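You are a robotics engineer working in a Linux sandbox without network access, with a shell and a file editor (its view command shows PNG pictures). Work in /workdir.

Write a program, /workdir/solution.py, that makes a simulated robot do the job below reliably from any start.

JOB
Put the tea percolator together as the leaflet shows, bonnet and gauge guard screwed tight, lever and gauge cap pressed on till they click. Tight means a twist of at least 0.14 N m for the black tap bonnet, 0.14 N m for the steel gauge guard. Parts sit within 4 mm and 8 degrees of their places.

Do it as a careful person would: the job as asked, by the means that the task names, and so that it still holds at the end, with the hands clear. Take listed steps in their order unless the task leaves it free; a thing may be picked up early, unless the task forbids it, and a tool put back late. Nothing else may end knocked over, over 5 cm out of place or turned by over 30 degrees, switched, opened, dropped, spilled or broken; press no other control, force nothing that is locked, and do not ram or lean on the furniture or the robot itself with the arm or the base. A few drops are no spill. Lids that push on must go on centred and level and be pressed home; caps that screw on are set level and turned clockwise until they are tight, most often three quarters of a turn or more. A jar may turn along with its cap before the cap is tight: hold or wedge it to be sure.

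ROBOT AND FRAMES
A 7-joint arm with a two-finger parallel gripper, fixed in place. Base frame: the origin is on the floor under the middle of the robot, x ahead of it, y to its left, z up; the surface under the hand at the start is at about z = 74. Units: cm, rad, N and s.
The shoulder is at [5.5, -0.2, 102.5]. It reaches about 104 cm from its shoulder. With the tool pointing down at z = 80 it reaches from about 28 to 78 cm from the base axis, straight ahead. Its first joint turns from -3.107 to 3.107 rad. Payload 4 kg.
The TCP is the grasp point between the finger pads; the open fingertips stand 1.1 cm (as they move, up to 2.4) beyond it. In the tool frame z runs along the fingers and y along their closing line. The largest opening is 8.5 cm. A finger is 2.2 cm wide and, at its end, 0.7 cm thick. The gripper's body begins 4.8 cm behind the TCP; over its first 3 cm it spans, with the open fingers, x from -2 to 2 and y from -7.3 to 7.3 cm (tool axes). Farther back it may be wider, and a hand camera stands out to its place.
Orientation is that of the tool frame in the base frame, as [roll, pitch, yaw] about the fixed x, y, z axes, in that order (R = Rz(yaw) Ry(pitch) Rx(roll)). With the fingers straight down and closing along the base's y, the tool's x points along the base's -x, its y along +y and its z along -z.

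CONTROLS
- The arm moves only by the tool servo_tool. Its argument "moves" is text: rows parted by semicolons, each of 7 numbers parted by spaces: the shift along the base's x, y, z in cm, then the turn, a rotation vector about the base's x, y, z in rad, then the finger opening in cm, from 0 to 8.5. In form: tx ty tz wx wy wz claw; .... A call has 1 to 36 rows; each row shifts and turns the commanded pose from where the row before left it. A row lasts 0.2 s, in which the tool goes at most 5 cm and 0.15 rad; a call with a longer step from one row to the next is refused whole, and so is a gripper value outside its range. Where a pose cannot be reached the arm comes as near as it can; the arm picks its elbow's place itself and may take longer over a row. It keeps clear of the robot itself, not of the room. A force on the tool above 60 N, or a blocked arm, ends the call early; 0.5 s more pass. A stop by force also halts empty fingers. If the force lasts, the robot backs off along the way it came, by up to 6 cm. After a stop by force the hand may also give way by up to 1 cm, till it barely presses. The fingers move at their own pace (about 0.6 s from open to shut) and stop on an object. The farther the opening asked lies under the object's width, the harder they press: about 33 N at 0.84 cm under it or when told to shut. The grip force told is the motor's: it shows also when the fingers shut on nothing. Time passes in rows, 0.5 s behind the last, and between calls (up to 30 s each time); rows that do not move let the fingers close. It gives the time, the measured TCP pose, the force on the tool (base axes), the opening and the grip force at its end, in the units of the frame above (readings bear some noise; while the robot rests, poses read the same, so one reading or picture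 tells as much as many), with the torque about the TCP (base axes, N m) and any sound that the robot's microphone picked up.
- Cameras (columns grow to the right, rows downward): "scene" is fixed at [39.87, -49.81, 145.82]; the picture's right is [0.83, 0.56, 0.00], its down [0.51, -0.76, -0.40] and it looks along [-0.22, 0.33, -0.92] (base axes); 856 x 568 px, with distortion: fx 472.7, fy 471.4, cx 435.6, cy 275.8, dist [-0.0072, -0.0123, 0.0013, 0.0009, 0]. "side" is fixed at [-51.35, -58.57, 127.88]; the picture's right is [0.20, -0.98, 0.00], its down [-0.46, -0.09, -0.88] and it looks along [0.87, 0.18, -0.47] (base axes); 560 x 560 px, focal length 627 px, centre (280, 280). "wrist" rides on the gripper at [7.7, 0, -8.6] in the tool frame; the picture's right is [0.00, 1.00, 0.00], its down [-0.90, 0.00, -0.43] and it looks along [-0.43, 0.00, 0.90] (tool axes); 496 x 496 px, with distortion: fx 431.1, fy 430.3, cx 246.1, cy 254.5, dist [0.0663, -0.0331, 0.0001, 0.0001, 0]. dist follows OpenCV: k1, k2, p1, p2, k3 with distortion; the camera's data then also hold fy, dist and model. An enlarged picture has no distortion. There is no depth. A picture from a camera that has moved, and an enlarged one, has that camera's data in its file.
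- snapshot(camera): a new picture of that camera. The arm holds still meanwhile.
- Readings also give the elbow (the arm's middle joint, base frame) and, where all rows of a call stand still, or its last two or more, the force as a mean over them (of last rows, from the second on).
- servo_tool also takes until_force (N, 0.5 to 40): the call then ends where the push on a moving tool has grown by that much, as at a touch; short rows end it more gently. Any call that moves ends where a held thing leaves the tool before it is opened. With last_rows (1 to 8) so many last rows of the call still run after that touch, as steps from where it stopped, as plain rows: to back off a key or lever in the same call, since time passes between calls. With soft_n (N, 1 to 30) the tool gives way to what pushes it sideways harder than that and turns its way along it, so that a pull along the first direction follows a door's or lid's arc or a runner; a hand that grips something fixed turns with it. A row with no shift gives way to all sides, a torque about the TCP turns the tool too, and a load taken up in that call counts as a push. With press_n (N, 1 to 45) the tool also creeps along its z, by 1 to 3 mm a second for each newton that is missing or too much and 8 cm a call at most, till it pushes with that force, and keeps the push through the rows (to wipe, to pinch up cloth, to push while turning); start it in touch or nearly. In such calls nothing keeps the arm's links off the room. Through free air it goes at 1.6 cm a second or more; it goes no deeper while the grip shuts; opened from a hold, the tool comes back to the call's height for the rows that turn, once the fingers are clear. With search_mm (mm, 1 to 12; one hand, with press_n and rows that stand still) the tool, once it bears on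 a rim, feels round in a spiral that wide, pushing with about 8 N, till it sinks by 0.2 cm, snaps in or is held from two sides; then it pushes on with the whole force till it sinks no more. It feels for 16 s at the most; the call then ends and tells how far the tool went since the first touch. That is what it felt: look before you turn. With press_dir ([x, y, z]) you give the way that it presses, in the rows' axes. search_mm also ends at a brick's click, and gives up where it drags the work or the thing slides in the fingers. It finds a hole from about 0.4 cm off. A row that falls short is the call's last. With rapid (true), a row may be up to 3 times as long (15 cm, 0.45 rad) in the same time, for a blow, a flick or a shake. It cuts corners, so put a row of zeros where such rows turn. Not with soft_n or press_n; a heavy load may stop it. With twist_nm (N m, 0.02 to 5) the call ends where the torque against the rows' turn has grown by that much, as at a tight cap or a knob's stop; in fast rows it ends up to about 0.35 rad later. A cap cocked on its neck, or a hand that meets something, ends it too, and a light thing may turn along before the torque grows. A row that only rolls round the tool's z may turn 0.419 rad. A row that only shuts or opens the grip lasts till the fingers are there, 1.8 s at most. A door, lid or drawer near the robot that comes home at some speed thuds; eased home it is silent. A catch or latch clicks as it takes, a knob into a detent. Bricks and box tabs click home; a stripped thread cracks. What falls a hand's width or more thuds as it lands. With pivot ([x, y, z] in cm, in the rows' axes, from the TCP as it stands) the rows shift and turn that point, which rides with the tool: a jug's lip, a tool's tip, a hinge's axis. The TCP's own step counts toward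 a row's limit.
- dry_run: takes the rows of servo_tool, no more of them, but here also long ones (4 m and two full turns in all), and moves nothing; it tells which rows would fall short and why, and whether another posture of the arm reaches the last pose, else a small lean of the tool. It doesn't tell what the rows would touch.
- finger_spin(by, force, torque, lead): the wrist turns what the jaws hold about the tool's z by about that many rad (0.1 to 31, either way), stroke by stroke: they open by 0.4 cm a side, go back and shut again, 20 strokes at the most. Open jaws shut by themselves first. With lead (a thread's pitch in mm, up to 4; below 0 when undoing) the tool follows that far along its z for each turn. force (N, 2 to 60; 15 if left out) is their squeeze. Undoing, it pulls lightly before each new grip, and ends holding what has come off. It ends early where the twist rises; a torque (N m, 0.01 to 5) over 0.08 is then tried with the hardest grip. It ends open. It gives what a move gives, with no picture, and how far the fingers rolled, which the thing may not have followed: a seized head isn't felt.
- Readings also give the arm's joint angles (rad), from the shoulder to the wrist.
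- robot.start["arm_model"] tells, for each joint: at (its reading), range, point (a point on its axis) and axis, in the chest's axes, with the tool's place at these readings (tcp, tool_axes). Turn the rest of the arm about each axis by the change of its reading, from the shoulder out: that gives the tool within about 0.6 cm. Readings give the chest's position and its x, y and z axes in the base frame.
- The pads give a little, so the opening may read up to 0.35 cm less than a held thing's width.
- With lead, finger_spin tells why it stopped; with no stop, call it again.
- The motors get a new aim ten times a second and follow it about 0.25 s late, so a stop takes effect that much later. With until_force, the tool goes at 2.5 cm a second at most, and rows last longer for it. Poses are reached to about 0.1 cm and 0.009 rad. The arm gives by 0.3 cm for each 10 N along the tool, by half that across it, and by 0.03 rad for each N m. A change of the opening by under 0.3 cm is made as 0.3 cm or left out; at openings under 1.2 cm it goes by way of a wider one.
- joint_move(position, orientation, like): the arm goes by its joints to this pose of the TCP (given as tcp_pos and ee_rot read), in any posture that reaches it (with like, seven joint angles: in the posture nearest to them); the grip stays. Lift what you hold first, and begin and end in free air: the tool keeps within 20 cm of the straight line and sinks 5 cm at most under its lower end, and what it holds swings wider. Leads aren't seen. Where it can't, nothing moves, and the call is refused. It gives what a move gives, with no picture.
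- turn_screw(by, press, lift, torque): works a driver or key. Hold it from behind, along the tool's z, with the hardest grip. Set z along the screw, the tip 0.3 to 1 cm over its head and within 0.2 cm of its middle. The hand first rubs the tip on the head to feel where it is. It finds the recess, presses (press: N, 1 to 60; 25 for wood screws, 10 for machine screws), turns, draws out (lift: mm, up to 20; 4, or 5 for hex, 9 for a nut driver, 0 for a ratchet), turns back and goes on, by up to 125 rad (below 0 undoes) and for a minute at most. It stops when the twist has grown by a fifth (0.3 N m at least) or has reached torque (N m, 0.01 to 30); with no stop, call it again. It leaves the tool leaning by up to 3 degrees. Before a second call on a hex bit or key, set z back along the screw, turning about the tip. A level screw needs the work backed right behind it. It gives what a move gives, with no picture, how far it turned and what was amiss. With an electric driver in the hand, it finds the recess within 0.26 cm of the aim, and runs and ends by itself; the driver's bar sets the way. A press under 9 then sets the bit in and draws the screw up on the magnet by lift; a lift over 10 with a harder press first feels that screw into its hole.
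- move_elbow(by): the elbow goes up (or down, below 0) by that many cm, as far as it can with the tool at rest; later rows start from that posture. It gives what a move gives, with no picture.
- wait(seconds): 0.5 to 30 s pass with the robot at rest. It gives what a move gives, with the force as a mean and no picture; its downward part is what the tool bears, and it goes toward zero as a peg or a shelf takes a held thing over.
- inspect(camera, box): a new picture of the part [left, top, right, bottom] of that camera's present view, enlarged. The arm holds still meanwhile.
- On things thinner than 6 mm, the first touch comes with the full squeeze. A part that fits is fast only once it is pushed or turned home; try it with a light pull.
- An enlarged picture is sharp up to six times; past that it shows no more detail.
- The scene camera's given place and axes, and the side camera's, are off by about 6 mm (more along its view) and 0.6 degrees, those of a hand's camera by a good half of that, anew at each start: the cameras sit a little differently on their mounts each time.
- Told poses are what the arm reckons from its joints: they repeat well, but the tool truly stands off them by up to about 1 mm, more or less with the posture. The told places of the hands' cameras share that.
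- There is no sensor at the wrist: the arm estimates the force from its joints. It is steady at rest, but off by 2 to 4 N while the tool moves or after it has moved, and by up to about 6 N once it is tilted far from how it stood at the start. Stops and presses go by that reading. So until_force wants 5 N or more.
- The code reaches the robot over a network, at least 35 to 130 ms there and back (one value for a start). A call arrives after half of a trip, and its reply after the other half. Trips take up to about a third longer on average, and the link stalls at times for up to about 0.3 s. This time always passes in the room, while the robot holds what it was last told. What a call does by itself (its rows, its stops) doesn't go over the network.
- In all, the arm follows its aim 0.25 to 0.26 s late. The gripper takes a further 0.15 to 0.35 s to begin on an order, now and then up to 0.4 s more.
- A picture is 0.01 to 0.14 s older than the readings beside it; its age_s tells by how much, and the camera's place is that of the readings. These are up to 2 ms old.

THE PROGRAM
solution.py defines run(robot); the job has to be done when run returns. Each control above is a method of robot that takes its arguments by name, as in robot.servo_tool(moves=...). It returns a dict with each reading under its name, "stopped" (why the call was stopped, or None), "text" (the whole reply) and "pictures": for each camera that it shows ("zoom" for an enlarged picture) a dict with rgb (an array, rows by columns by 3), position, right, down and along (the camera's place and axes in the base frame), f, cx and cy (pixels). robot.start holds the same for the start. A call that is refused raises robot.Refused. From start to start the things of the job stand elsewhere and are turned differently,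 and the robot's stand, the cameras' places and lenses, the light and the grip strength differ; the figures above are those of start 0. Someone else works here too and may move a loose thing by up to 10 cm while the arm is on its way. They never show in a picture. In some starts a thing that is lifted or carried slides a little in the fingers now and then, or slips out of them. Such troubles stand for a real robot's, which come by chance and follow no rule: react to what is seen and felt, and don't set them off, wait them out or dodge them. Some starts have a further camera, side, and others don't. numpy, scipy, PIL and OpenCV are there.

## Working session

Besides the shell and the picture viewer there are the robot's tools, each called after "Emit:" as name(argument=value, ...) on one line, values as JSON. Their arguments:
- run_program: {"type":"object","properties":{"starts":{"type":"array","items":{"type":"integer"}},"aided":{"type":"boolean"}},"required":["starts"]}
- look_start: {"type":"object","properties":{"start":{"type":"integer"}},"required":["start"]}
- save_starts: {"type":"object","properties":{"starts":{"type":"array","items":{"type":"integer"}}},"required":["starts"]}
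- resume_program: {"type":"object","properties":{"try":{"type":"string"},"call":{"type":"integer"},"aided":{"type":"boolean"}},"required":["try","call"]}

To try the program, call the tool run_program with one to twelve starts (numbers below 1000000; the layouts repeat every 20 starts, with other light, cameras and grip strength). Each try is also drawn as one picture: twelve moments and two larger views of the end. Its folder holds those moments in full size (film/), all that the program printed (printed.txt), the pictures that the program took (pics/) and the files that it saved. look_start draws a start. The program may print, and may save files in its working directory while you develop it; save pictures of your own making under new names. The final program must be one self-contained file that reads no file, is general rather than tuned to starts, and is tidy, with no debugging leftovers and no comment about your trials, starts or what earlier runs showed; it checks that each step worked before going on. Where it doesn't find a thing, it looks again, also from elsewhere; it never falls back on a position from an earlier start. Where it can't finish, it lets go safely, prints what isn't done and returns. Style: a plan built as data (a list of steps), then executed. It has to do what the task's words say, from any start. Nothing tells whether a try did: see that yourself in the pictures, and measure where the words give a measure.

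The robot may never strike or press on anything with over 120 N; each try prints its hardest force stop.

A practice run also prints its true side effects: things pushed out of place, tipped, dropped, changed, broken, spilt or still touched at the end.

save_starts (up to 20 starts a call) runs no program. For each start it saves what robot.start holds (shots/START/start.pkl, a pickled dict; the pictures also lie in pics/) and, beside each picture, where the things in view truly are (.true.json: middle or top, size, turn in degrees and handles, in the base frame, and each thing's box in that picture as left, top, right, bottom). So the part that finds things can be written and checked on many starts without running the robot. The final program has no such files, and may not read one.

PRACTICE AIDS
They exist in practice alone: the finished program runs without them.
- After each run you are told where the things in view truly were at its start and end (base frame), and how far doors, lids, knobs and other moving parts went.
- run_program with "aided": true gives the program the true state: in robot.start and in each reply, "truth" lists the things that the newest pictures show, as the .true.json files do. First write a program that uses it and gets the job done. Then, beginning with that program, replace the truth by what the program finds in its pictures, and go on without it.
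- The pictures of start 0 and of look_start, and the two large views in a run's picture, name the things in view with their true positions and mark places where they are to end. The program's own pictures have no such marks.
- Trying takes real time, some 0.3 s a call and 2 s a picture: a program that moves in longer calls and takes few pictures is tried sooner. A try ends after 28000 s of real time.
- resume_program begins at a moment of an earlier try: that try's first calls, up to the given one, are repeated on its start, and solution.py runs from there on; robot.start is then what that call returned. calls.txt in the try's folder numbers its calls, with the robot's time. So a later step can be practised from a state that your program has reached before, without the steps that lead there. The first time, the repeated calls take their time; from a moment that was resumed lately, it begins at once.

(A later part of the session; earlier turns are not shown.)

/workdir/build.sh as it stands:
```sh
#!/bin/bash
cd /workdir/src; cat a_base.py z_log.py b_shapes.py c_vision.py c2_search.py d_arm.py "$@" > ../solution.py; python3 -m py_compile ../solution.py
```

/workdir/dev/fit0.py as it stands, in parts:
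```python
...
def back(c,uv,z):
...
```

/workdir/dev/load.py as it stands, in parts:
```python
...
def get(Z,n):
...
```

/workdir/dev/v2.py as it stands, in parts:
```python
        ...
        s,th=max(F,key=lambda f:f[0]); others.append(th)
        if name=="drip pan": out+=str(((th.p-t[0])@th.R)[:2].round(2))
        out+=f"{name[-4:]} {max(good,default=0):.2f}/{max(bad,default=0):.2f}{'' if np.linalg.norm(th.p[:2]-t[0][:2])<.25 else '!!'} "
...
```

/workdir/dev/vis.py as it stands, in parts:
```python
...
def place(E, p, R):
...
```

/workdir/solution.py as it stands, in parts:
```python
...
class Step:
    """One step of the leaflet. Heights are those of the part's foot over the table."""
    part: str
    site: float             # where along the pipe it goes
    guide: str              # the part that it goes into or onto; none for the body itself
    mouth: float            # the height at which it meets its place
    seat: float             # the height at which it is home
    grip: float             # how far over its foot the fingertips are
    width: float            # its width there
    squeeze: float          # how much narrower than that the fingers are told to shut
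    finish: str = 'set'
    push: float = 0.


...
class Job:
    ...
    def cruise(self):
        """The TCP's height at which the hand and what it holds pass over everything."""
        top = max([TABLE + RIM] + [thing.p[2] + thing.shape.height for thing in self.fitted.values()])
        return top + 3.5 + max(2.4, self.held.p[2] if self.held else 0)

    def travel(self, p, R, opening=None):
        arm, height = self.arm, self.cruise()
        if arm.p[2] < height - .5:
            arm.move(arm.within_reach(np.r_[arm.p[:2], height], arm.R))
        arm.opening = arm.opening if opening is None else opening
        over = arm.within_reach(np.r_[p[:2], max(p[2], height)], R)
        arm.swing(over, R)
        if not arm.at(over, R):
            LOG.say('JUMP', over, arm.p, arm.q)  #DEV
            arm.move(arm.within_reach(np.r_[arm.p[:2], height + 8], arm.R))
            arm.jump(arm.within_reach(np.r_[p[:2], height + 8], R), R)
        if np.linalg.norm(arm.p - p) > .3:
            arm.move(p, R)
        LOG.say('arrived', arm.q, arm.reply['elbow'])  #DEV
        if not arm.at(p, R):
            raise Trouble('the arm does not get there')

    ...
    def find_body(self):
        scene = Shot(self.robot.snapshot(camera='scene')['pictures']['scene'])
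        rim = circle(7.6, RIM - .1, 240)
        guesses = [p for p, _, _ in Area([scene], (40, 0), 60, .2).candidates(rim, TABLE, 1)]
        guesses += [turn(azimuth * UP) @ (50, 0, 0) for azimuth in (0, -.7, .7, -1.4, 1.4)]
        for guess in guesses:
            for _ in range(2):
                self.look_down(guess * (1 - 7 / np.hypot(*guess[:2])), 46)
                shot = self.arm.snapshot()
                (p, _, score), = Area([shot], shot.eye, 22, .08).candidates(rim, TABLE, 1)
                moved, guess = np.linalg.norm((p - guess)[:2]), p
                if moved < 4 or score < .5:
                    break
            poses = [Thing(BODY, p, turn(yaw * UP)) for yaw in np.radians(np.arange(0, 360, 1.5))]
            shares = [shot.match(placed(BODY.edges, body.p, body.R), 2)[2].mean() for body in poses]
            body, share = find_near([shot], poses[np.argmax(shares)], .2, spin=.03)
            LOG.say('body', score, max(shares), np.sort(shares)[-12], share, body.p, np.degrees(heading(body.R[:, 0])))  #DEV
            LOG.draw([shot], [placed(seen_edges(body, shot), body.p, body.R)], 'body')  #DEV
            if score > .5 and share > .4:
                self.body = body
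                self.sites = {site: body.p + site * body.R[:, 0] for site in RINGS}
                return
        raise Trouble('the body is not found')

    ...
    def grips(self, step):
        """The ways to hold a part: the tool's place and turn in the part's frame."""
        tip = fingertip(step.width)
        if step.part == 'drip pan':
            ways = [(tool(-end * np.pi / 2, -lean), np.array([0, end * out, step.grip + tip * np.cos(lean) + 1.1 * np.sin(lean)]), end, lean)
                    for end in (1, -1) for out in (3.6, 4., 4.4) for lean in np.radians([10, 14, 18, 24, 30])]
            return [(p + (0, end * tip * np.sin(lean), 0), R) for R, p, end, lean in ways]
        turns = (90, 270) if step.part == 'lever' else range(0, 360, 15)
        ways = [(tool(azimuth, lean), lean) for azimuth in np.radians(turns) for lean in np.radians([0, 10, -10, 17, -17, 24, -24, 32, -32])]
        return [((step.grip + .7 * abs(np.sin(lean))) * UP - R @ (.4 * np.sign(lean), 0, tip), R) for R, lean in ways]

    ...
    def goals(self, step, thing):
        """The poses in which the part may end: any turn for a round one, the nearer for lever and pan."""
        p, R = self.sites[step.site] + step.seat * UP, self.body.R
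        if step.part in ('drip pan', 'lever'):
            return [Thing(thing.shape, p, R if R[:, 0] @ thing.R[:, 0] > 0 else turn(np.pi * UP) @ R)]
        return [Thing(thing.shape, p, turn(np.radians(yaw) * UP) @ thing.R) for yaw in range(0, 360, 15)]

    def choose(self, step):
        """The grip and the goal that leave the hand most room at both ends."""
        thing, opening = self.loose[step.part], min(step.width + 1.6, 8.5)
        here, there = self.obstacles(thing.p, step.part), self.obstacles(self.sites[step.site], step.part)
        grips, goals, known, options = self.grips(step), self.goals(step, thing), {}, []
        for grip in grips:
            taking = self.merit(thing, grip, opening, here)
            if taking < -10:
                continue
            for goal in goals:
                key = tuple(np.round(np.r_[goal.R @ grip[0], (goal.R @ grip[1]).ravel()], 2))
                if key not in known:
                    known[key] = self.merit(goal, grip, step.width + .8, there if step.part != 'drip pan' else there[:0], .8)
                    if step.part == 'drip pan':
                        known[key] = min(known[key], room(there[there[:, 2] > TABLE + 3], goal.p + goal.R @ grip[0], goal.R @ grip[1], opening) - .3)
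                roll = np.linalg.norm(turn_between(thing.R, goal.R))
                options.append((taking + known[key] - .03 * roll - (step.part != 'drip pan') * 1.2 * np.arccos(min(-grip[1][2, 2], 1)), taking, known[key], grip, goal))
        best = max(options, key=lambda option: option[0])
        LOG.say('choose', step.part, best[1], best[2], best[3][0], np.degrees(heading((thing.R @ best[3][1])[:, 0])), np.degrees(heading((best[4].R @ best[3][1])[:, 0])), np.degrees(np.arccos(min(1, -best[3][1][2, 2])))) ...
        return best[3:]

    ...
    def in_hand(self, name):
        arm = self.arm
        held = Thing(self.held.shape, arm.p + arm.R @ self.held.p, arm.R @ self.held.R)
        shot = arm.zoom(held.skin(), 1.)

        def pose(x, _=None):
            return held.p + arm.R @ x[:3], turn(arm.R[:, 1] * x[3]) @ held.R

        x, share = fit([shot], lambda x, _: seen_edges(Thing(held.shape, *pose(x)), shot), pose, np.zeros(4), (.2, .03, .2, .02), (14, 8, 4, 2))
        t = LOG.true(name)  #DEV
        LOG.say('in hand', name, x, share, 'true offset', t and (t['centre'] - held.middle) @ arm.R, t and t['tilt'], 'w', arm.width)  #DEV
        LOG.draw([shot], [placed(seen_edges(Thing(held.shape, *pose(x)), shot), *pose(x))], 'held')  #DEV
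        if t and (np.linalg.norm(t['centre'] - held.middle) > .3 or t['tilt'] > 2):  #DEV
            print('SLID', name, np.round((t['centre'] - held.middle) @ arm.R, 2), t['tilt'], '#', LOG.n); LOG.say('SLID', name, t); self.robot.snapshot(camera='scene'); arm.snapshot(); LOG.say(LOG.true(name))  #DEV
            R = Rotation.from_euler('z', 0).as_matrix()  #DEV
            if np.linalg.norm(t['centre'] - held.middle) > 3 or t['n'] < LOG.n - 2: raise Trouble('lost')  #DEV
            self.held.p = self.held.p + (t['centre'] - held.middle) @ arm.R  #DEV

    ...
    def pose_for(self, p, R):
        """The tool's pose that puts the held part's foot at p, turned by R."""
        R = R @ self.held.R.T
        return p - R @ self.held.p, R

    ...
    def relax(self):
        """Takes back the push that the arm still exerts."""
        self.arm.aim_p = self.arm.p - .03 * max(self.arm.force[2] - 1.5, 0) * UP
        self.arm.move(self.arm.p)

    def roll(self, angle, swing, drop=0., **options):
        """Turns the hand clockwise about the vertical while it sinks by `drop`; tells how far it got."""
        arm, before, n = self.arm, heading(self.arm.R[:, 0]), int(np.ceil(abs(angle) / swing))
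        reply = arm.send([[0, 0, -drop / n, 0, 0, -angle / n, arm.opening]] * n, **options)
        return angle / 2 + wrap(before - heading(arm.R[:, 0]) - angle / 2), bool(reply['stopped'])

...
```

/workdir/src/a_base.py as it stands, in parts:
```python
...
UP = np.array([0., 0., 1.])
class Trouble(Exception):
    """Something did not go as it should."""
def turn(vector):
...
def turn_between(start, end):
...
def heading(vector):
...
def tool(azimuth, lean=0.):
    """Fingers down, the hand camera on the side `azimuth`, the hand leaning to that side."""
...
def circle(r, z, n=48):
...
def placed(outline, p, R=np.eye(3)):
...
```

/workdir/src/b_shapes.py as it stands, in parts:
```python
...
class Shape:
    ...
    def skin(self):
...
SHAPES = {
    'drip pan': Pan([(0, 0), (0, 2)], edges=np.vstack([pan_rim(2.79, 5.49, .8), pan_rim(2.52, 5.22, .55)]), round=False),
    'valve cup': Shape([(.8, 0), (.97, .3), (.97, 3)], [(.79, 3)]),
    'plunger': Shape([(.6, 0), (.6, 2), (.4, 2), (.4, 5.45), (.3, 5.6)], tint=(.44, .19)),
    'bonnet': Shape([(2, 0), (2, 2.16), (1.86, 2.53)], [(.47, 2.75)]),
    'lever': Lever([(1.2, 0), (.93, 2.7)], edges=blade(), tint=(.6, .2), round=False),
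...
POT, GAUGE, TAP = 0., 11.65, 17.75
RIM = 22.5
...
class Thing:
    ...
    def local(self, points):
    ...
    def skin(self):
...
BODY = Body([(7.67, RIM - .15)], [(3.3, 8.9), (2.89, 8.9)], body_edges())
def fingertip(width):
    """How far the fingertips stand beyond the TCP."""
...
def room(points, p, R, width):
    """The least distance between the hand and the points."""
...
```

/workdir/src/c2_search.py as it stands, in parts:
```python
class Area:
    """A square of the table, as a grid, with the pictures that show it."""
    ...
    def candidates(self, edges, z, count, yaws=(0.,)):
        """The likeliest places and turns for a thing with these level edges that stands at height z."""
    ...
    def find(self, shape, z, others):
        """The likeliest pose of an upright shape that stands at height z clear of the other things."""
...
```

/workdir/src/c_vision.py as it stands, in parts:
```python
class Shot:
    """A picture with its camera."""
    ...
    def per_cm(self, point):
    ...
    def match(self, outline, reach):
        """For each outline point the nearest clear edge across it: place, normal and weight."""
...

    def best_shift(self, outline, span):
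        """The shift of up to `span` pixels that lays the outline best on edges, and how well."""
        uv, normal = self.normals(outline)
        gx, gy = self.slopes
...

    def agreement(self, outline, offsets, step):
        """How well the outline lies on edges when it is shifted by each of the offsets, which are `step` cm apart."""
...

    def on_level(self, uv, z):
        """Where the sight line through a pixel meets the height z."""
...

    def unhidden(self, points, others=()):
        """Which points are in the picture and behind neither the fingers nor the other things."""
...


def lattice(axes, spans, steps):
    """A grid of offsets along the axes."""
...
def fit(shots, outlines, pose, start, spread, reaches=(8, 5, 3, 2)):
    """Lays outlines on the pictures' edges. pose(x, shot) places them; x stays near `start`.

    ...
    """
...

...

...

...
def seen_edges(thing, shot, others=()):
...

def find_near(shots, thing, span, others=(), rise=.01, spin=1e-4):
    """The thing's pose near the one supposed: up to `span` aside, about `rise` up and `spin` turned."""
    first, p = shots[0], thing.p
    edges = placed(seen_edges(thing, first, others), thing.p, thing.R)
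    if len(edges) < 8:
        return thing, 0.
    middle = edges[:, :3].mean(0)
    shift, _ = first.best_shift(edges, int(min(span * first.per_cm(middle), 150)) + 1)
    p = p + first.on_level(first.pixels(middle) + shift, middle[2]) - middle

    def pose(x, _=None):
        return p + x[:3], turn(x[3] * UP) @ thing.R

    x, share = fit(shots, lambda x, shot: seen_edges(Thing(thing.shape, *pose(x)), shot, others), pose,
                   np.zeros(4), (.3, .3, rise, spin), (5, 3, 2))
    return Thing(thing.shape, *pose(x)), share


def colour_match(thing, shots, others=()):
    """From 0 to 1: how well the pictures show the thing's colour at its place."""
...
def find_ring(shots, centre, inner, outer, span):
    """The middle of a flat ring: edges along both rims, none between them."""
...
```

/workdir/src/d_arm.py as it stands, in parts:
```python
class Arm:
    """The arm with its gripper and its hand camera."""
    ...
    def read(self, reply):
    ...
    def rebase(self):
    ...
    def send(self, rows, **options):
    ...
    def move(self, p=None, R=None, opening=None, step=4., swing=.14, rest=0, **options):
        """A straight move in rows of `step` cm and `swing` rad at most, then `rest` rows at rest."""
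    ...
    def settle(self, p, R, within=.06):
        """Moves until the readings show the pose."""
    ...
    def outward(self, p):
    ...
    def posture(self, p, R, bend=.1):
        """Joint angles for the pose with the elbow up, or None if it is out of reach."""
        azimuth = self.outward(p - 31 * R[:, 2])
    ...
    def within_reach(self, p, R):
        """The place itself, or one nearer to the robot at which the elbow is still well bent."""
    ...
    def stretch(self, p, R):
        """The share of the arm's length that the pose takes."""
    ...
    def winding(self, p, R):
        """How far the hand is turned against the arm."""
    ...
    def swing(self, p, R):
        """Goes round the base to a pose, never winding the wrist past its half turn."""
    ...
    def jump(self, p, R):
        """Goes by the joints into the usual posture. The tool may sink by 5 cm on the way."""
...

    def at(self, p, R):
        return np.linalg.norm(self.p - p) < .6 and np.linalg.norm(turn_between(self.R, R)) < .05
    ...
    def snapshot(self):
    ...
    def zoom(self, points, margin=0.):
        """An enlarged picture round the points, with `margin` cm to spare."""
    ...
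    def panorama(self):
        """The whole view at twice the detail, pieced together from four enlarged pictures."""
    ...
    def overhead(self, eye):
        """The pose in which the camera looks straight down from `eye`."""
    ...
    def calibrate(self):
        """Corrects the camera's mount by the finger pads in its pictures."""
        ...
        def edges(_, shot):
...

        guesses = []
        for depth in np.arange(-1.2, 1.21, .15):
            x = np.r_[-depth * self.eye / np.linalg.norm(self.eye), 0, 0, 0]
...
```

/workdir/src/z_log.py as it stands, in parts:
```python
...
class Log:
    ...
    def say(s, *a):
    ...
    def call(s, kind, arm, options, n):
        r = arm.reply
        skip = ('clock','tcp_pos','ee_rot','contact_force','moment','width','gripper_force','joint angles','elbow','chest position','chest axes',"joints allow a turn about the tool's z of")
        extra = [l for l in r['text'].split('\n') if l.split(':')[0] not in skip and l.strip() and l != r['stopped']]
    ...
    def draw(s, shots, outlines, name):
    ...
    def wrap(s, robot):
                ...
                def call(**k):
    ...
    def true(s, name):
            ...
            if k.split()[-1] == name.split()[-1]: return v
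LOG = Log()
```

```bash
cd /workdir; cp src/f_job.py dev/f_job_v1.py; python3 - <<'E'
s=open('src/d_arm.py').read()
a=s.index("        guesses = []\n        for depth"); 
s=s[:a]+'''        sight = self.eye / np.linalg.norm(self.eye)
        offsets = lattice([sight, (0, 1, 0), np.cross(sight, (0, 1, 0))], (1.5, 1, 1), (.13, .06, .06))
        scores = np.mean([shot.agreement(placed(edges(0, shot), *shot.hand[:2]), offsets @ shot.hand[1].T, .06)
                          for shot in shots], 0)
        x, share = fit(shots, edges, pose, [*offsets[scores.argmax()], 0, 0, 0], (.3, .3, .3, .006, .006, .006), (6, 4, 3, 2))
        LOG.say('calib', x, share, scores.max())  #DEV
        LOG.draw(shots, [placed(edges(x, s), *pose(x, s)) for s in shots], 'calib')  #DEV
        if scores.max() > .25:
            self.eye, self.axes = turn(-x[3:]) @ (self.eye - x[:3]), turn(-x[3:]) @ self.axes
        return scores.max() > .25

    def swivel_camera(self, point, shift):
        """Turns the camera's mount about the fingers, so that what it placed at `point` moves by `shift`."""
        arm = (point - self.p) @ self.R
        Q = turn(np.cross(arm, shift @ self.R) / (arm @ arm))
        self.eye, self.axes = Q @ self.eye, Q @ self.axes
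'''
s=s.replace('''    def at(self, p, R):''','''    def raise_elbow(self):
        try:
            self.read(self.robot.move_elbow(by=30))
        except self.robot.Refused as why:
            LOG.say('REFUSED', why)  #DEV
            return
        self.rebase()
        LOG.call('elbow', self, {}, 0)  #DEV

    def at(self, p, R):''')
open('src/d_arm.py','w').write(s)
s=open('src/c_vision.py').read()
a=s.index('    def best_shift('); b=s.index('    def agreement(')
s=s[:a]+s[b:]
a=s.index('    def on_level('); b=s.index('    def unhidden(')
s=s[:a]+s[b:]
a=s.index('def find_near('); b=s.index('def colour_match(')
s=s[:a]+'''def find_near(shots, thing, span, others=(), rise=.01, spin=1e-4):
    """The thing's pose near the one supposed: up to `span` aside, about `rise` up and `spin` turned."""
    views = [(shot, placed(seen_edges(thing, shot, others), thing.p, thing.R)) for shot in shots]
    views = [(shot, edges) for shot, edges in views if len(edges) >= 8]
    if not views:
        return thing, 0.
    step = max(span / 25, 2.5 / max(shot.per_cm(thing.middle) for shot, _ in views))
    offsets = lattice(np.eye(3)[:2], (span, span), (step, step))
    p = thing.p + offsets[sum(shot.agreement(edges, offsets, step) for shot, edges in views).argmax()]

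    def pose(x, _=None):
        return p + x[:3], turn(x[3] * UP) @ thing.R

    x, share = fit(shots, lambda x, shot: seen_edges(Thing(thing.shape, *pose(x)), shot, others), pose,
                   np.zeros(4), (.3, .3, rise, spin), (5, 3, 2))
    return Thing(thing.shape, *pose(x)), share


'''+s[b:]
open('src/c_vision.py','w').write(s)
E
cat > src/f_job.py <<'E'

@dataclass
class Step:
    """One step of the leaflet. Heights are those of the part's foot over the table."""
    part: str
    socket: str             # the socket of the body that it goes into, if any
    guide: str              # the fitted part that it goes into or onto, if any
    mouth: float            # the height at which it meets its place
    seat: float             # the height at which it is home
    grip: float             # how far over its foot the fingertips are
    width: float            # its width there
    squeeze: float = .9     # how much narrower than that the fingers are told to shut
    finish: str = 'set'
    push: float = 0.


PLAN = [
    Step('drip pan', 'tap', '', 1.2, .8, .85, 5.6),
    Step('valve cup', 'tap', '', 12.2, 10.2, 2.2, 1.94, .5),
    Step('plunger', '', 'valve cup', 13.2, 11, 3.2, .8, .5),
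    Step('bonnet', 'tap', 'plunger', 14.4, 11.2, .6, 4, finish='screw'),
    Step('lever', '', 'plunger', 16.6, 14, 3.2, .98, finish='click', push=24),
    Step('seal', 'gauge', '', 11.85, 11.2, .85, 1.2, .4),
    Step('guard', 'gauge', '', 12.8, 10.8, 8, 2.06, finish='screw'),
    Step('tube', '', 'guard', 19.8, 12.8, 7.3, 1.2, .4),
    Step('cap', '', 'guard', 21.4, 18.9, .3, 2.8, finish='click', push=16),
    Step('stem', 'well', '', 8.9, 8, 10.8, 1),
    Step('basket', '', 'stem', 20.8, 15.5, 2, 1.8),
    Step('cover', '', 'stem', 20.8, 18.9, .9, 2.16),
    Step('lid', 'rim', '', 22.5, 21.7, 3, 3.15, push=8),
]
# The flat ring round each socket: its place along the pipe, its radii and its height.
SOCKETS = {'tap': (TAP, 1.19, 1.595, 12.2), 'gauge': (GAUGE, .775, 1., 11.85),
           'well': (POT, 2.89, 3.3, 8.9), 'rim': (POT, 7.25, 7.67, 22.4)}
TABLE, TRAY = 74., .4
THREAD, TURNS, STROKE = .6, 3, 5.4
DOWN = [0, 0, -1]


class Job:
    def __init__(self, robot):
        self.robot, self.arm = robot, Arm(robot)
        self.body = self.rim_in_scene = None
        self.loose, self.fitted, self.bumps = {}, {}, []
        self.held = self.origin = None

    # Getting about

    def things(self, but=None):
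        return [thing for name, thing in {**self.loose, **self.fitted}.items() if name != but] + [self.body]

    def obstacles(self, near, but=None):
        points = np.vstack([thing.skin() for thing in self.things(but)] + self.bumps)
        return points[np.linalg.norm((points - near)[:, :2], axis=1) < 18]

    def cruise(self):
        """The TCP's height at which the hand and what it holds pass over everything."""
        top = max([TABLE + RIM] + [thing.p[2] + thing.shape.height for thing in self.fitted.values()])
        return top + 3.5 + max(2.4, self.held.p[2] if self.held else 0)

    def travel(self, p, R, opening=None):
        arm, height = self.arm, self.cruise()
        if arm.p[2] < height - .5:
            arm.move(arm.within_reach(np.r_[arm.p[:2], height], arm.R))
        if abs(arm.q[2]) > .6 and not self.held:
            arm.raise_elbow()
        arm.opening = arm.opening if opening is None else opening
        over = arm.within_reach(np.r_[p[:2], max(p[2], height)], R)
        arm.swing(over, R)
        if not arm.at(over, R):
            LOG.say('JUMP', over, arm.p, arm.q)  #DEV
            arm.move(arm.within_reach(np.r_[arm.p[:2], height + 8], arm.R))
            arm.jump(arm.within_reach(np.r_[p[:2], height + 8], R), R)
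        if np.linalg.norm(arm.p - p) > .3:
            arm.move(p, R)
        LOG.say('arrived', arm.q, arm.reply['elbow'])  #DEV
        if not arm.at(p, R):
            raise Trouble('the arm does not get there')

    def look_down(self, point, height):
        p, R = self.arm.overhead(np.r_[point[:2], TABLE + height])
        self.travel(self.arm.within_reach(p, R), R, 8.5)

    # Finding the body and the places on it

    def scene(self):
        return Shot(self.robot.snapshot(camera='scene')['pictures']['scene'])

    def find_body(self):
        rim = circle(7.6, RIM - .1, 240)
        (self.rim_in_scene, _, _), = Area([self.scene()], (40, 0), 60, .2).candidates(rim, TABLE, 1)
        for guess in [self.rim_in_scene] + [turn(azimuth * UP) @ (50, 0, 0) for azimuth in (0, -.7, .7, -1.4, 1.4)]:
            for _ in range(2):
                self.look_down(guess * (1 - 7 / np.hypot(*guess[:2])), 46)
                shot = self.arm.snapshot()
                (p, _, score), = Area([shot], shot.eye, 22, .08).candidates(rim, TABLE, 1)
                moved, guess = np.linalg.norm((p - guess)[:2]), p
                if moved < 4 or score < .5:
                    break
            poses = [Thing(BODY, p, turn(yaw * UP)) for yaw in np.radians(np.arange(0, 360, 1.5))]
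            shares = [shot.match(placed(BODY.edges, body.p, body.R), 2)[2].mean() for body in poses]
            body, share = find_near([shot], poses[np.argmax(shares)], .2, spin=.03)
            LOG.say('body', score, max(shares), np.sort(shares)[-12], share, body.p, np.degrees(heading(body.R[:, 0])))  #DEV
            LOG.draw([shot], [placed(seen_edges(body, shot), body.p, body.R)], 'body')  #DEV
            if score > .5 and share > .35:
                for thing in self.fitted.values():
                    thing.p, thing.R = body.p + body.R @ self.body.local(thing.p), body.R @ self.body.R.T @ thing.R
                self.body = body
                return
        raise Trouble('the body is not found')

    def body_moved(self):
        offsets = lattice(np.eye(3)[:2], (12, 12), (.2, .2))
        scores = self.scene().agreement(placed(circle(7.6, RIM - .1, 120), self.rim_in_scene), offsets, .2)
        near = np.linalg.norm(offsets, axis=1) < .9
        LOG.say('moved?', scores[near].max(), scores[~near].max(), offsets[scores.argmax()])  #DEV
        return scores[~near].max() > max(1.5 * scores[near].max(), .4)

    def measure(self, step):
        """Looks at the step's place from two sides. Gives where the part is to enter and where it is to end."""
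        arm, guide = self.arm, self.fitted.get(step.guide)
        if step.socket:
            along, inner, outer, height = SOCKETS[step.socket]
            top = self.body.p + self.body.R @ (along, 0, height)
            outline = top + circle(outer, 0)[:, :3]
        if guide:
            top = guide.p + guide.shape.height * UP
            outline = np.vstack([guide.skin()[guide.skin()[:, 2] > top[2] - 4], *[outline] * bool(step.socket)])if step.socket else guide.skin()[guide.skin()[:, 2] > top[2] - 4]
        inside = np.linalg.norm((top - self.body.p)[:2]) < 7
        entries, ends = [], []
        for side in (1, -1):
            self.travel(np.r_[top[:2], max(top[2] + 9, inside * (TABLE + RIM + 6))],
                        tool(heading(self.body.R[:, 0]) + side * np.pi / 2), 4 if step.socket == 'gauge' else 8.5)
            shot = arm.zoom(outline, .9)
            if step.socket:
                ring = self.body.p + self.body.R @ (along, 0, height)
                end, score = find_ring([shot], ring, inner, outer, .7)
                LOG.say('site', step.socket, end, end - ring, score)  #DEV
                LOG.draw([shot], [placed(np.vstack([circle(inner, 0), circle(outer, 0)]), end)], 'site')  #DEV
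                ends.append(end)
            if guide:
                found, share = find_near([shot], guide, .6, self.things(step.guide))
                LOG.say('guide', step.guide, found.p, found.p - guide.p, share, colour_match(found, [shot], self.things(step.guide)))  #DEV
                LOG.draw([shot], [placed(seen_edges(found, shot, self.things(step.guide)), found.p, found.R)], 'guide')  #DEV
                entries.append(found.p)
        entries, ends = entries or ends, ends or entries
        LOG.say('bias', step.part, (ends[1] - ends[0]) / 2 @ arm.R, (entries[1] - entries[0]) / 2 @ arm.R, 'mean', np.mean(entries, 0), np.mean(ends, 0), 'true', LOG.site(self.body.local(ends[0])[0]))  #DEV
        if max(np.linalg.norm(a - b) for a, b in (entries, ends)) > .9:
            raise Trouble('its place is not seen clearly')
        if not self.fitted:
            arm.swivel_camera(ends[1], (ends[0] - ends[1]) / 2)
        return [np.r_[np.mean(found, 0)[:2], TABLE] for found in (entries, ends)]

    # Finding the parts

    def missing(self):
        return [step.part for step in PLAN if step.part not in self.loose and step.part not in self.fitted]

    def view(self, centre, across=0.):
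        """Pictures of the table round a place, from two points above it."""
        shots, way = [], turn((self.arm.outward(centre) + across) * UP)[:, 0]
        for offset in (4, -7):
            self.look_down(centre + offset * way, 44)
            shots.append(self.arm.panorama())
        return Area(shots, centre, 25, .08)

    def recognise(self, areas):
        for name in sorted(self.missing(), key=lambda name: -SHAPES[name].radius):
            score, thing = max((area.find(SHAPES[name], TABLE + TRAY, self.things()) for area in areas), key=lambda found: found[0])
            LOG.say('found', name, score, thing and thing.p, LOG.error(name, thing))  #DEV
            if score > .45:
                self.loose[name] = thing

    def survey(self, first=None):
        """Finds the parts whose place is not known: where they last were, beside the body, then all round it."""
        beside = [self.body.p + self.body.R @ (4, y, 0) for y in (-28, 28)]
        looks = [([first], 0)] * (first is not None) + [(beside, 0), (beside, np.pi / 2)]
        for centres, across in looks:
            if self.missing():
                self.recognise([self.view(centre, across) for centre in centres])
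        if self.missing():
            raise Trouble('not found: ' + ', '.join(self.missing()))

    def check_neighbours(self):
        """Forgets the loose parts that the hand camera should show but does not."""
        shot = self.arm.snapshot()
        for name, thing in list(self.loose.items()):
            if shot.unhidden(thing.skin()[::3], self.things(name)).mean() > .0 and shot.unhidden(thing.skin()[::3]).mean() > .8:
                found, share = find_near([shot], thing, .4, self.things(name))
                colour = colour_match(found, [shot], self.things(name))
                LOG.say('neighbour', name, share, colour, LOG.error(name, found))  #DEV
                if share * colour < .15:
                    del self.loose[name]

    # Taking a part

    def grips(self, step):
        """The ways to hold a part: the tool's place and turn in the part's frame."""
        tip = fingertip(step.width)
        if step.part == 'drip pan':
            ways = [(tool(-end * np.pi / 2, -lean), np.array([0, end * out, step.grip + tip * np.cos(lean) + 1.1 * np.sin(lean)]), end, lean)
                    for end in (1, -1) for out in (3.6, 4., 4.4) for lean in np.radians([10, 14, 18, 24, 30])]
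            return [(p + (0, end * tip * np.sin(lean), 0), R) for R, p, end, lean in ways]
        turns = (90, 270) if step.part == 'lever' else range(0, 360, 15)
        ways = [(tool(azimuth, lean), lean) for azimuth in np.radians(turns) for lean in np.radians([0, 10, -10, 17, -17, 24, -24, 32, -32])]
        return [((step.grip + .7 * abs(np.sin(lean))) * UP - R @ (.4 * np.sign(lean), 0, tip), R) for R, lean in ways]

    def merit(self, thing, grip, opening, points, wanted=1.2):
        p, R = thing.p + thing.R @ grip[0], thing.R @ grip[1]
        wrist = abs(self.arm.winding(p, R))
        if self.arm.stretch(p + 7 * UP, R) > .98:
            return -20.
        space = min(room(points, p + rise * UP, R, opening) for rise in (0, 4, 8)) if len(points) else wanted
        return min(space, wanted) - .05 * wrist - 3 * (wrist > 2.6)

    def goals(self, step, thing, end):
        """The poses in which the part may end: any turn for a round one, the nearer for lever and pan."""
        p, R = end + step.seat * UP, self.body.R
        if not thing.shape.round:
            return [Thing(thing.shape, p, R if R[:, 0] @ thing.R[:, 0] > 0 else turn(np.pi * UP) @ R)]
        return [Thing(thing.shape, p, turn(np.radians(yaw) * UP) @ thing.R) for yaw in range(0, 360, 15)]

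    def choose(self, step, end):
        """The grip and the goal that leave the hand most room at both ends."""
        thing, opening = self.loose[step.part], min(step.width + 1.6, 8.5)
        here, there = self.obstacles(thing.p, step.part), self.obstacles(end, step.part)
        grips, goals, known, options = self.grips(step), self.goals(step, thing, end), {}, []
        for grip in grips:
            taking = self.merit(thing, grip, opening, here)
            if taking < -10:
                continue
            for goal in goals:
                key = tuple(np.round(np.r_[goal.R @ grip[0], (goal.R @ grip[1]).ravel()], 2))
                if key not in known:
                    known[key] = self.merit(goal, grip, step.width + .8, there if step.part != 'drip pan' else there[:0], .8)
                    if step.part == 'drip pan':
                        known[key] = min(known[key], room(there[there[:, 2] > TABLE + 3], goal.p + goal.R @ grip[0], goal.R @ grip[1], opening) - .3)
                roll = np.linalg.norm(turn_between(thing.R, goal.R))
                options.append((taking + known[key] - .03 * roll - (step.part != 'drip pan') * 1.2 * np.arccos(min(-grip[1][2, 2], 1)), taking, known[key], grip, goal))
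        if not options:
            raise Trouble('it is out of reach')
        best = max(options, key=lambda option: option[0])
        LOG.say('choose', step.part, best[1], best[2], best[3][0], np.degrees(heading((thing.R @ best[3][1])[:, 0])), np.degrees(heading((best[4].R @ best[3][1])[:, 0])), np.degrees(np.arccos(min(1, -best[3][1][2, 2]))))  #DEV
        return best[3:]

    def examine(self, name, thing, span, earlier=(), rise=.01):
        """Takes a close picture of a thing. Gives its pose, how well it shows, and the pictures."""
        shots, others = [*earlier, self.arm.zoom(thing.skin(), span + .3)], self.things(name)
        found, share = find_near(shots, thing, span, others, rise, 1e-4 if thing.shape.round else .05)
        colour = colour_match(found, shots[-1:], others)
        LOG.say('examine', name, found.p, found.p - thing.p, np.degrees(heading(found.R[:, 0])), share, colour, LOG.error(name, found))  #DEV
        LOG.draw(shots[-1:], [placed(seen_edges(found, shots[-1], others), found.p, found.R)], name)  #DEV
        return found, share, shots

    def take(self, step, end):
        arm, name = self.arm, step.part
        grip, goal = self.choose(step, end)
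        thing, opening = self.loose[name], min(step.width + 1.6, 8.5)
        p, R = thing.p + thing.R @ grip[0], thing.R @ grip[1]
        self.travel(arm.within_reach(np.r_[p[:2], self.cruise()], R), R, opening)
        self.check_neighbours()
        if self.missing():
            raise Trouble('something has been moved')
        self.travel(np.r_[p[:2], thing.p[2] + thing.shape.height + 7], R)
        thing, share, shots = self.examine(name, thing, .7)
        if share < .27:
            del self.loose[name]
            raise Trouble('it is not where it was')
        if arm.move(thing.p + thing.R @ grip[0], thing.R @ grip[1], step=1, rest=1, until_force=10)['stopped']:
            self.bumps += [arm.p + arm.R @ (0, side * (opening / 2 + .5), fingertip(opening)) for side in (1, -1)]
            del self.loose[name]
            raise Trouble('the fingers meet something')
        _, share, _ = self.examine(name, thing, .3, (), .1)
        del self.loose[name]
        if share < .17:
            raise Trouble('it is not between the fingers')
        arm.move(opening=step.width - step.squeeze, rest=4)
        self.held, self.origin = Thing(thing.shape, (thing.p - arm.p) @ arm.R * (1, 0, 1), arm.R.T @ thing.R), thing
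        LOG.held = name  #DEV
        self.check_grip(step)
        arm.move(arm.aim_p + 3 * UP, step=1.5)
        return goal

    def check_grip(self, step):
        arm = self.arm
        if not -.55 < arm.width - step.width < .3 or arm.reply['gripper_force'] < 3:
            self.held = None
            raise Trouble('it is not in the fingers')
        held = Thing(self.held.shape, arm.p + arm.R @ self.held.p, arm.R @ self.held.R)
        shot = arm.zoom(held.skin(), 1.5)
        name = step.part

        def pose(x, _=None):
            return held.p + arm.R @ x[:3], turn(arm.R[:, 1] * x[3]) @ held.R

        x, share = fit([shot], lambda x, _: seen_edges(Thing(held.shape, *pose(x)), shot), pose, np.zeros(4), (.2, .03, .2, .02), (14, 8, 4, 2))
        t = LOG.true(name)  #DEV
        LOG.say('in hand', name, x, share, 'true offset', t and (t['centre'] - held.middle) @ arm.R, t and t['tilt'], 'w', arm.width, arm.reply['gripper_force'])  #DEV
        LOG.held_at(shot, name, held)  #DEV
        LOG.draw([shot], [placed(seen_edges(Thing(held.shape, *pose(x)), shot), *pose(x))], 'held')  #DEV
        if t and t['n'] == LOG.n and (np.linalg.norm(t['centre'] - held.middle) > .35 or t['tilt'] > 2):  #DEV
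            print('SLID', name, np.round((t['centre'] - held.middle) @ arm.R, 2), t['tilt'], '#', LOG.n); LOG.say('SLID', name, t)  #DEV

    # Fitting a part

    def pose_for(self, p, R):
        """The tool's pose that puts the held part's foot at p, turned by R."""
        R = R @ self.held.R.T
        return p - R @ self.held.p, R

    def foot(self):
        return self.arm.p + self.arm.R @ self.held.p

    def carry(self, step, goal, entry):
        """Brings the held part to just over its place."""
        arm, p = self.arm, entry + (step.mouth + .4) * UP
        if step.part == 'drip pan':
            aside = np.r_[(self.pose_for(p, goal.R)[0] - p)[:2], 0]
            aside *= 9 / np.linalg.norm(aside)
            self.travel(*self.pose_for(p + aside + 6 * UP, goal.R))
        else:
            self.travel(*self.pose_for(p + 3 * UP, goal.R))
        self.check_grip(step)
        if self.body_moved():
            raise Trouble('the body has been moved')
        if step.part == 'drip pan':
            arm.move(*self.pose_for(p + aside, goal.R), step=2)
        if arm.move(*self.pose_for(p, goal.R), step=1., rest=1, until_force=8)['stopped']:
            LOG.say('EARLY', self.foot() - entry)  #DEV

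    def press(self, force, rows=8):
        """Pushes down, then takes the push back."""
        arm = self.arm
        arm.move(rest=rows, press_n=force, press_dir=DOWN)
        self.relax()

    def relax(self):
        """Takes back the push that the arm still exerts."""
        self.arm.aim_p = self.arm.p - .03 * max(self.arm.force[2] - 1.5, 0) * UP
        self.arm.move(self.arm.p)

    def lower(self, step, goal, entry, end):
        """Lowers the part into its place. Where it stands on the edge it is lifted and tried a little aside."""
        arm, stop = self.arm, step.seat + THREAD * (step.finish == 'screw')
        depth = stop - (.1 if step.squeeze < .9 and not step.guide else .5)
        for x, y in (0, 0), (.2, 0), (-.2, 0), (0, .2), (0, -.2), (.4, 0), (-.4, 0):
            aside = tool(heading(arm.R[:, 0])) @ (x, y, 0)
            start = entry + aside + (step.mouth + .4) * UP
            if x or y:
                arm.move(arm.aim_p + (start - self.foot()) * UP, step=1)
            arm.settle(*self.pose_for(start, goal.R))
            arm.move(arm.aim_p + end + aside + depth * UP - start, step=.3, until_force=6)
            LOG.say('touch', step.part, self.foot() - end, stop)  #DEV
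            if self.foot()[2] - TABLE > stop + .2:
                self.press(11)
                LOG.say('NUDGED', step.part, self.foot() - end, stop)  #DEV
            if self.foot()[2] - TABLE < stop + .38:
                return
        raise Trouble('it does not go in')

    def click(self, step):
        for force in step.push, 1.4 * step.push:
            self.press(force)
            LOG.say('pressed', step.part, self.foot() - TABLE * UP, self.arm.heard)  #DEV
            if any('snap' in sound or 'click' in sound for sound in self.arm.heard):
                return
        raise Trouble('it does not click')

    def roll(self, angle, swing, drop=0., **options):
        """Turns the hand clockwise about the vertical while it sinks by `drop`; tells how far it got."""
        arm, before, n = self.arm, heading(self.arm.R[:, 0]), int(np.ceil(abs(angle) / swing))
        reply = arm.send([[0, 0, -drop / n, 0, 0, -angle / n, arm.opening]] * n, **options)
        return angle / 2 + wrap(before - heading(arm.R[:, 0]) - angle / 2), bool(reply['stopped'])

    def regrip(self, step, tips, azimuth):
        """Lets go of a part on its thread and grips it again, upright, with the fingertips at `tips`."""
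        arm, p = self.arm, tips + fingertip(step.width) * UP
        arm.move(opening=step.width + .9, rest=3)
        if arm.R[2, 2] > -.998:
            arm.move(p + .3 * UP, tool(heading(arm.R[:, 0])))
        angle = arm.winding(p, arm.R) - wrap(azimuth - arm.outward(p))
        if abs(angle) > .02:
            self.roll(angle, .41)
        arm.move(p, tool(azimuth), step=2)
        arm.settle(p, tool(azimuth))
        arm.move(opening=0, rest=3)

    def screw(self, step, end):
        arm, full, turned, twists = self.arm, TURNS * 2 * np.pi, 0., []

        def tips(angle):
            return end + (step.seat + step.grip + THREAD * max(1 - angle / full, 0)) * UP

        left = arm.winding(arm.p, arm.R) + STROKE / 2 if arm.R[2, 2] < -.998 else 0
        while True:
            if left < .3:
                self.regrip(step, tips(turned), arm.outward(end) + STROKE / 2)
                left = STROKE
            free = turned < full - 1.2
            angle = min(left, full - .9 - turned) if free else .3
            got, stopped = self.roll(angle, .3 if free else .05, (tips(turned) - tips(turned + angle))[2], twist_nm=.35)
            turned, left = turned + got, left - got
            twists.append(.3 if stopped else arm.reply['moment'][2])
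            LOG.say('stroke', got, stopped, turned / 2 / np.pi, arm.p[2] - tips(full)[2] - fingertip(step.width), arm.reply['moment'][2], arm.reply['gripper_force'])  #DEV
            if turned > full + 1 or (turned > full - .5 and min(twists[-3:]) >= .3) or len(twists) > 40:
                break
        if turned < full - .5:
            raise Trouble('it jams on its thread')
        if step.part == 'guard':
            facing = heading(-self.body.R[:, 0]) + .45
            self.regrip(step, tips(full), facing)
            for _ in range(6):
                self.regrip(step, end + (step.seat + 2.2) * UP, facing)
                arm.move(rest=8, press_n=26)
                twists = []
                for _ in range(4):
                    got, stopped = self.roll(.2, .05, twist_nm=.4, press_n=26)
                    twists.append(.3 if stopped else arm.reply['moment'][2])
                    LOG.say('hard', got, stopped, arm.reply['moment'], arm.force, arm.p - end, arm.width)  #DEV
                self.relax()
                if min(twists[-3:]) >= .3:
                    break
        if min(twists[-3:]) < .3:
            raise Trouble('it does not get tight')

    def release(self, step, goal):
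        arm = self.arm
        arm.move(opening=step.width + 1., rest=3)
        self.held = None
        self.fitted[step.part] = goal
        if step.part == 'drip pan':
            arm.move(arm.aim_p + 1.5 * UP)
            arm.move(arm.aim_p + np.r_[(arm.p - goal.p)[:2] * 1.8, 2])
        else:
            arm.move(np.r_[arm.aim_p[:2], goal.p[2] + goal.shape.height + 6])
            if step.part in ('seal', 'guard') and abs(arm.R[:, 0] @ self.body.R[:, 1]) < .9:
                side = np.sign(arm.R[:, 0] @ self.body.R[:, 1])
                self.travel(goal.p + (goal.shape.height + 9) * UP, tool(heading(side * self.body.R[:, 1])))
        found, share, _ = self.examine(step.part, goal, .5)
        LOG.held = None  #DEV
        if share < .25:
            del self.fitted[step.part]
            raise Trouble('it is not seen in its place')
        self.fitted[step.part] = found

    def put_back(self, step):
        arm = self.arm
        arm.move(arm.aim_p + max(TABLE + step.mouth + 1 - self.foot()[2], 0) * UP, step=1)
        p, R = self.pose_for(self.origin.p, self.origin.R)
        self.travel(p + 3 * UP, R)
        arm.move(p - 1 * UP, step=.5, until_force=6)

    def let_go(self, step):
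        if self.held:
            self.put_back(step)
        self.held = None
        LOG.held = None  #DEV
        self.arm.move(opening=max(self.arm.opening, min(step.width + 1.6, 8.5)), rest=3)
        self.arm.move(self.arm.p + 4 * UP)

    def perform(self, step):
        entry, end = self.measure(step)
        goal = self.take(step, end)
        self.carry(step, goal, entry)
        self.arm.heard.clear()
        self.lower(step, goal, entry, end)
        if step.finish == 'screw':
            self.screw(step, end)
        elif step.finish == 'click':
            self.click(step)
        elif step.push:
            self.press(step.push)
        self.release(step, goal)

    def run(self):
        self.arm.calibrate()
        self.find_body()
        self.survey()
        for step in PLAN:
            for attempt in range(3):
                LOG.say('STEP', step.part, attempt, 'real', time.time() - LOG.t0)  #DEV
                last = self.loose[step.part].p
                try:
                    self.perform(step)
                    break
                except Trouble as why:
                    print(step.part, why, '#', LOG.n); LOG.say('TROUBLE', why)
                    self.let_go(step)
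                    self.find_body()
                    self.survey(last)
            else:
                raise Trouble(step.part)
        self.travel(self.arm.p + 8 * UP, self.arm.R)


def run(robot):
    robot = LOG.wrap(robot)  #DEV
    job = Job(robot)
    try:
        job.run()
    except Trouble as why:
        print('Not done:', why)
    LOG.final(job)  #DEV
E
python3 - <<'E'
s=open('/workdir/src/z_log.py').read()
s=s.replace("LOG = Log()","""    def error(s, name, thing):
        t = s.true(name)
        return t and thing and 'err %s tilt %s' % (np.round(thing.middle - t['centre'], 2), t['tilt'])
    def site(s, along):
        t = s.true('percolator')
        if t: return np.array(t['centre'][:2]) + (along - 6.75) * turn(np.radians(t['yaw'] + 270) * UP)[:2, 0]
    def held_at(s, shot, name, held):
        s.shots[-1]['held'] = (name, held.p, held.R); pickle.dump(s.shots, open('shots.pkl', 'wb'))
    def final(s, job):
        job.robot.snapshot(camera='scene'); job.arm.snapshot()
        t = s.true('percolator')
        out = ''
        if t:
            R = turn(np.radians(t['yaw'] + 270) * UP); p = np.r_[t['centre'][:2], 74] - 6.75 * R[:, 0]
            for i, step in enumerate(PLAN):
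                u = s.true(step.part)
                if not u: continue
                d = (np.r_[u['centre'][:2], u['foot_top_z'][0]] - p) @ R - ((TAP, GAUGE, POT)[(i > 4) + (i > 8)], 0, step.seat)
                yaw = 0 if SHAPES[step.part].round else (u['yaw'] - t['yaw'] + 90) % 180 - 90
                if np.linalg.norm(d) > .25 or u['tilt'] > 3 or abs(yaw) > 3: out += '%s %s tilt %s yaw %s age %d; ' % (step.part, np.round(d, 2), u['tilt'], yaw, s.n - u['n'])
        print('real', round(time.time() - s.t0), 'calls', s.n, out)
LOG = Log()""")
open('/workdir/src/z_log.py','w').write(s)
s=open('/workdir/src/f_job.py').read()
s=s.replace("""            outline = np.vstack([guide.skin()[guide.skin()[:, 2] > top[2] - 4], *[outline] * bool(step.socket)])if step.socket else guide.skin()[guide.skin()[:, 2] > top[2] - 4]
""","""            outline += [point for point in guide.skin() if point[2] > top[2] - 4]
""").replace("            outline = top + circle(outer, 0)[:, :3]\n","            outline += list(top + circle(outer, 0)[:, :3])\n").replace("arm, guide = self.arm, self.fitted.get(step.guide)","arm, guide, outline = self.arm, self.fitted.get(step.guide), []")
open('/workdir/src/f_job.py','w').write(s)
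E
./build.sh f_job.py; python3 dev/v2.py 024_start4 024_start8
```

```text
024_start4 lid 0.79/0.38 [-0.   -0.08] pan 0.77/0.57 over 0.67/0.44 sket 0.75/0.33 stem 0.67/0.31 nnet 0.60/0.47 uard 0.58/0.33 cap 0.62/0.06 ever 0.55/0.07  cup 0.57/0.40 seal 0.60/0.36!! nger 0.53/0.36 tube 0.58/0.36  29
024_start8 lid 0.45/0.29 [-0.01 -0.12] pan 0.66/0.57 over 0.49/0.33!! sket 0.45/0.29 stem 0.55/0.24!! nnet 0.68/0.34 uard 0.55/0.24 cap 0.45/0.03!! ever 0.49/0.07!!  cup 0.59/0.34 seal 0.51/0.21!! nger 0.58/0.47!! tube 0.52/0.31!!  29
```

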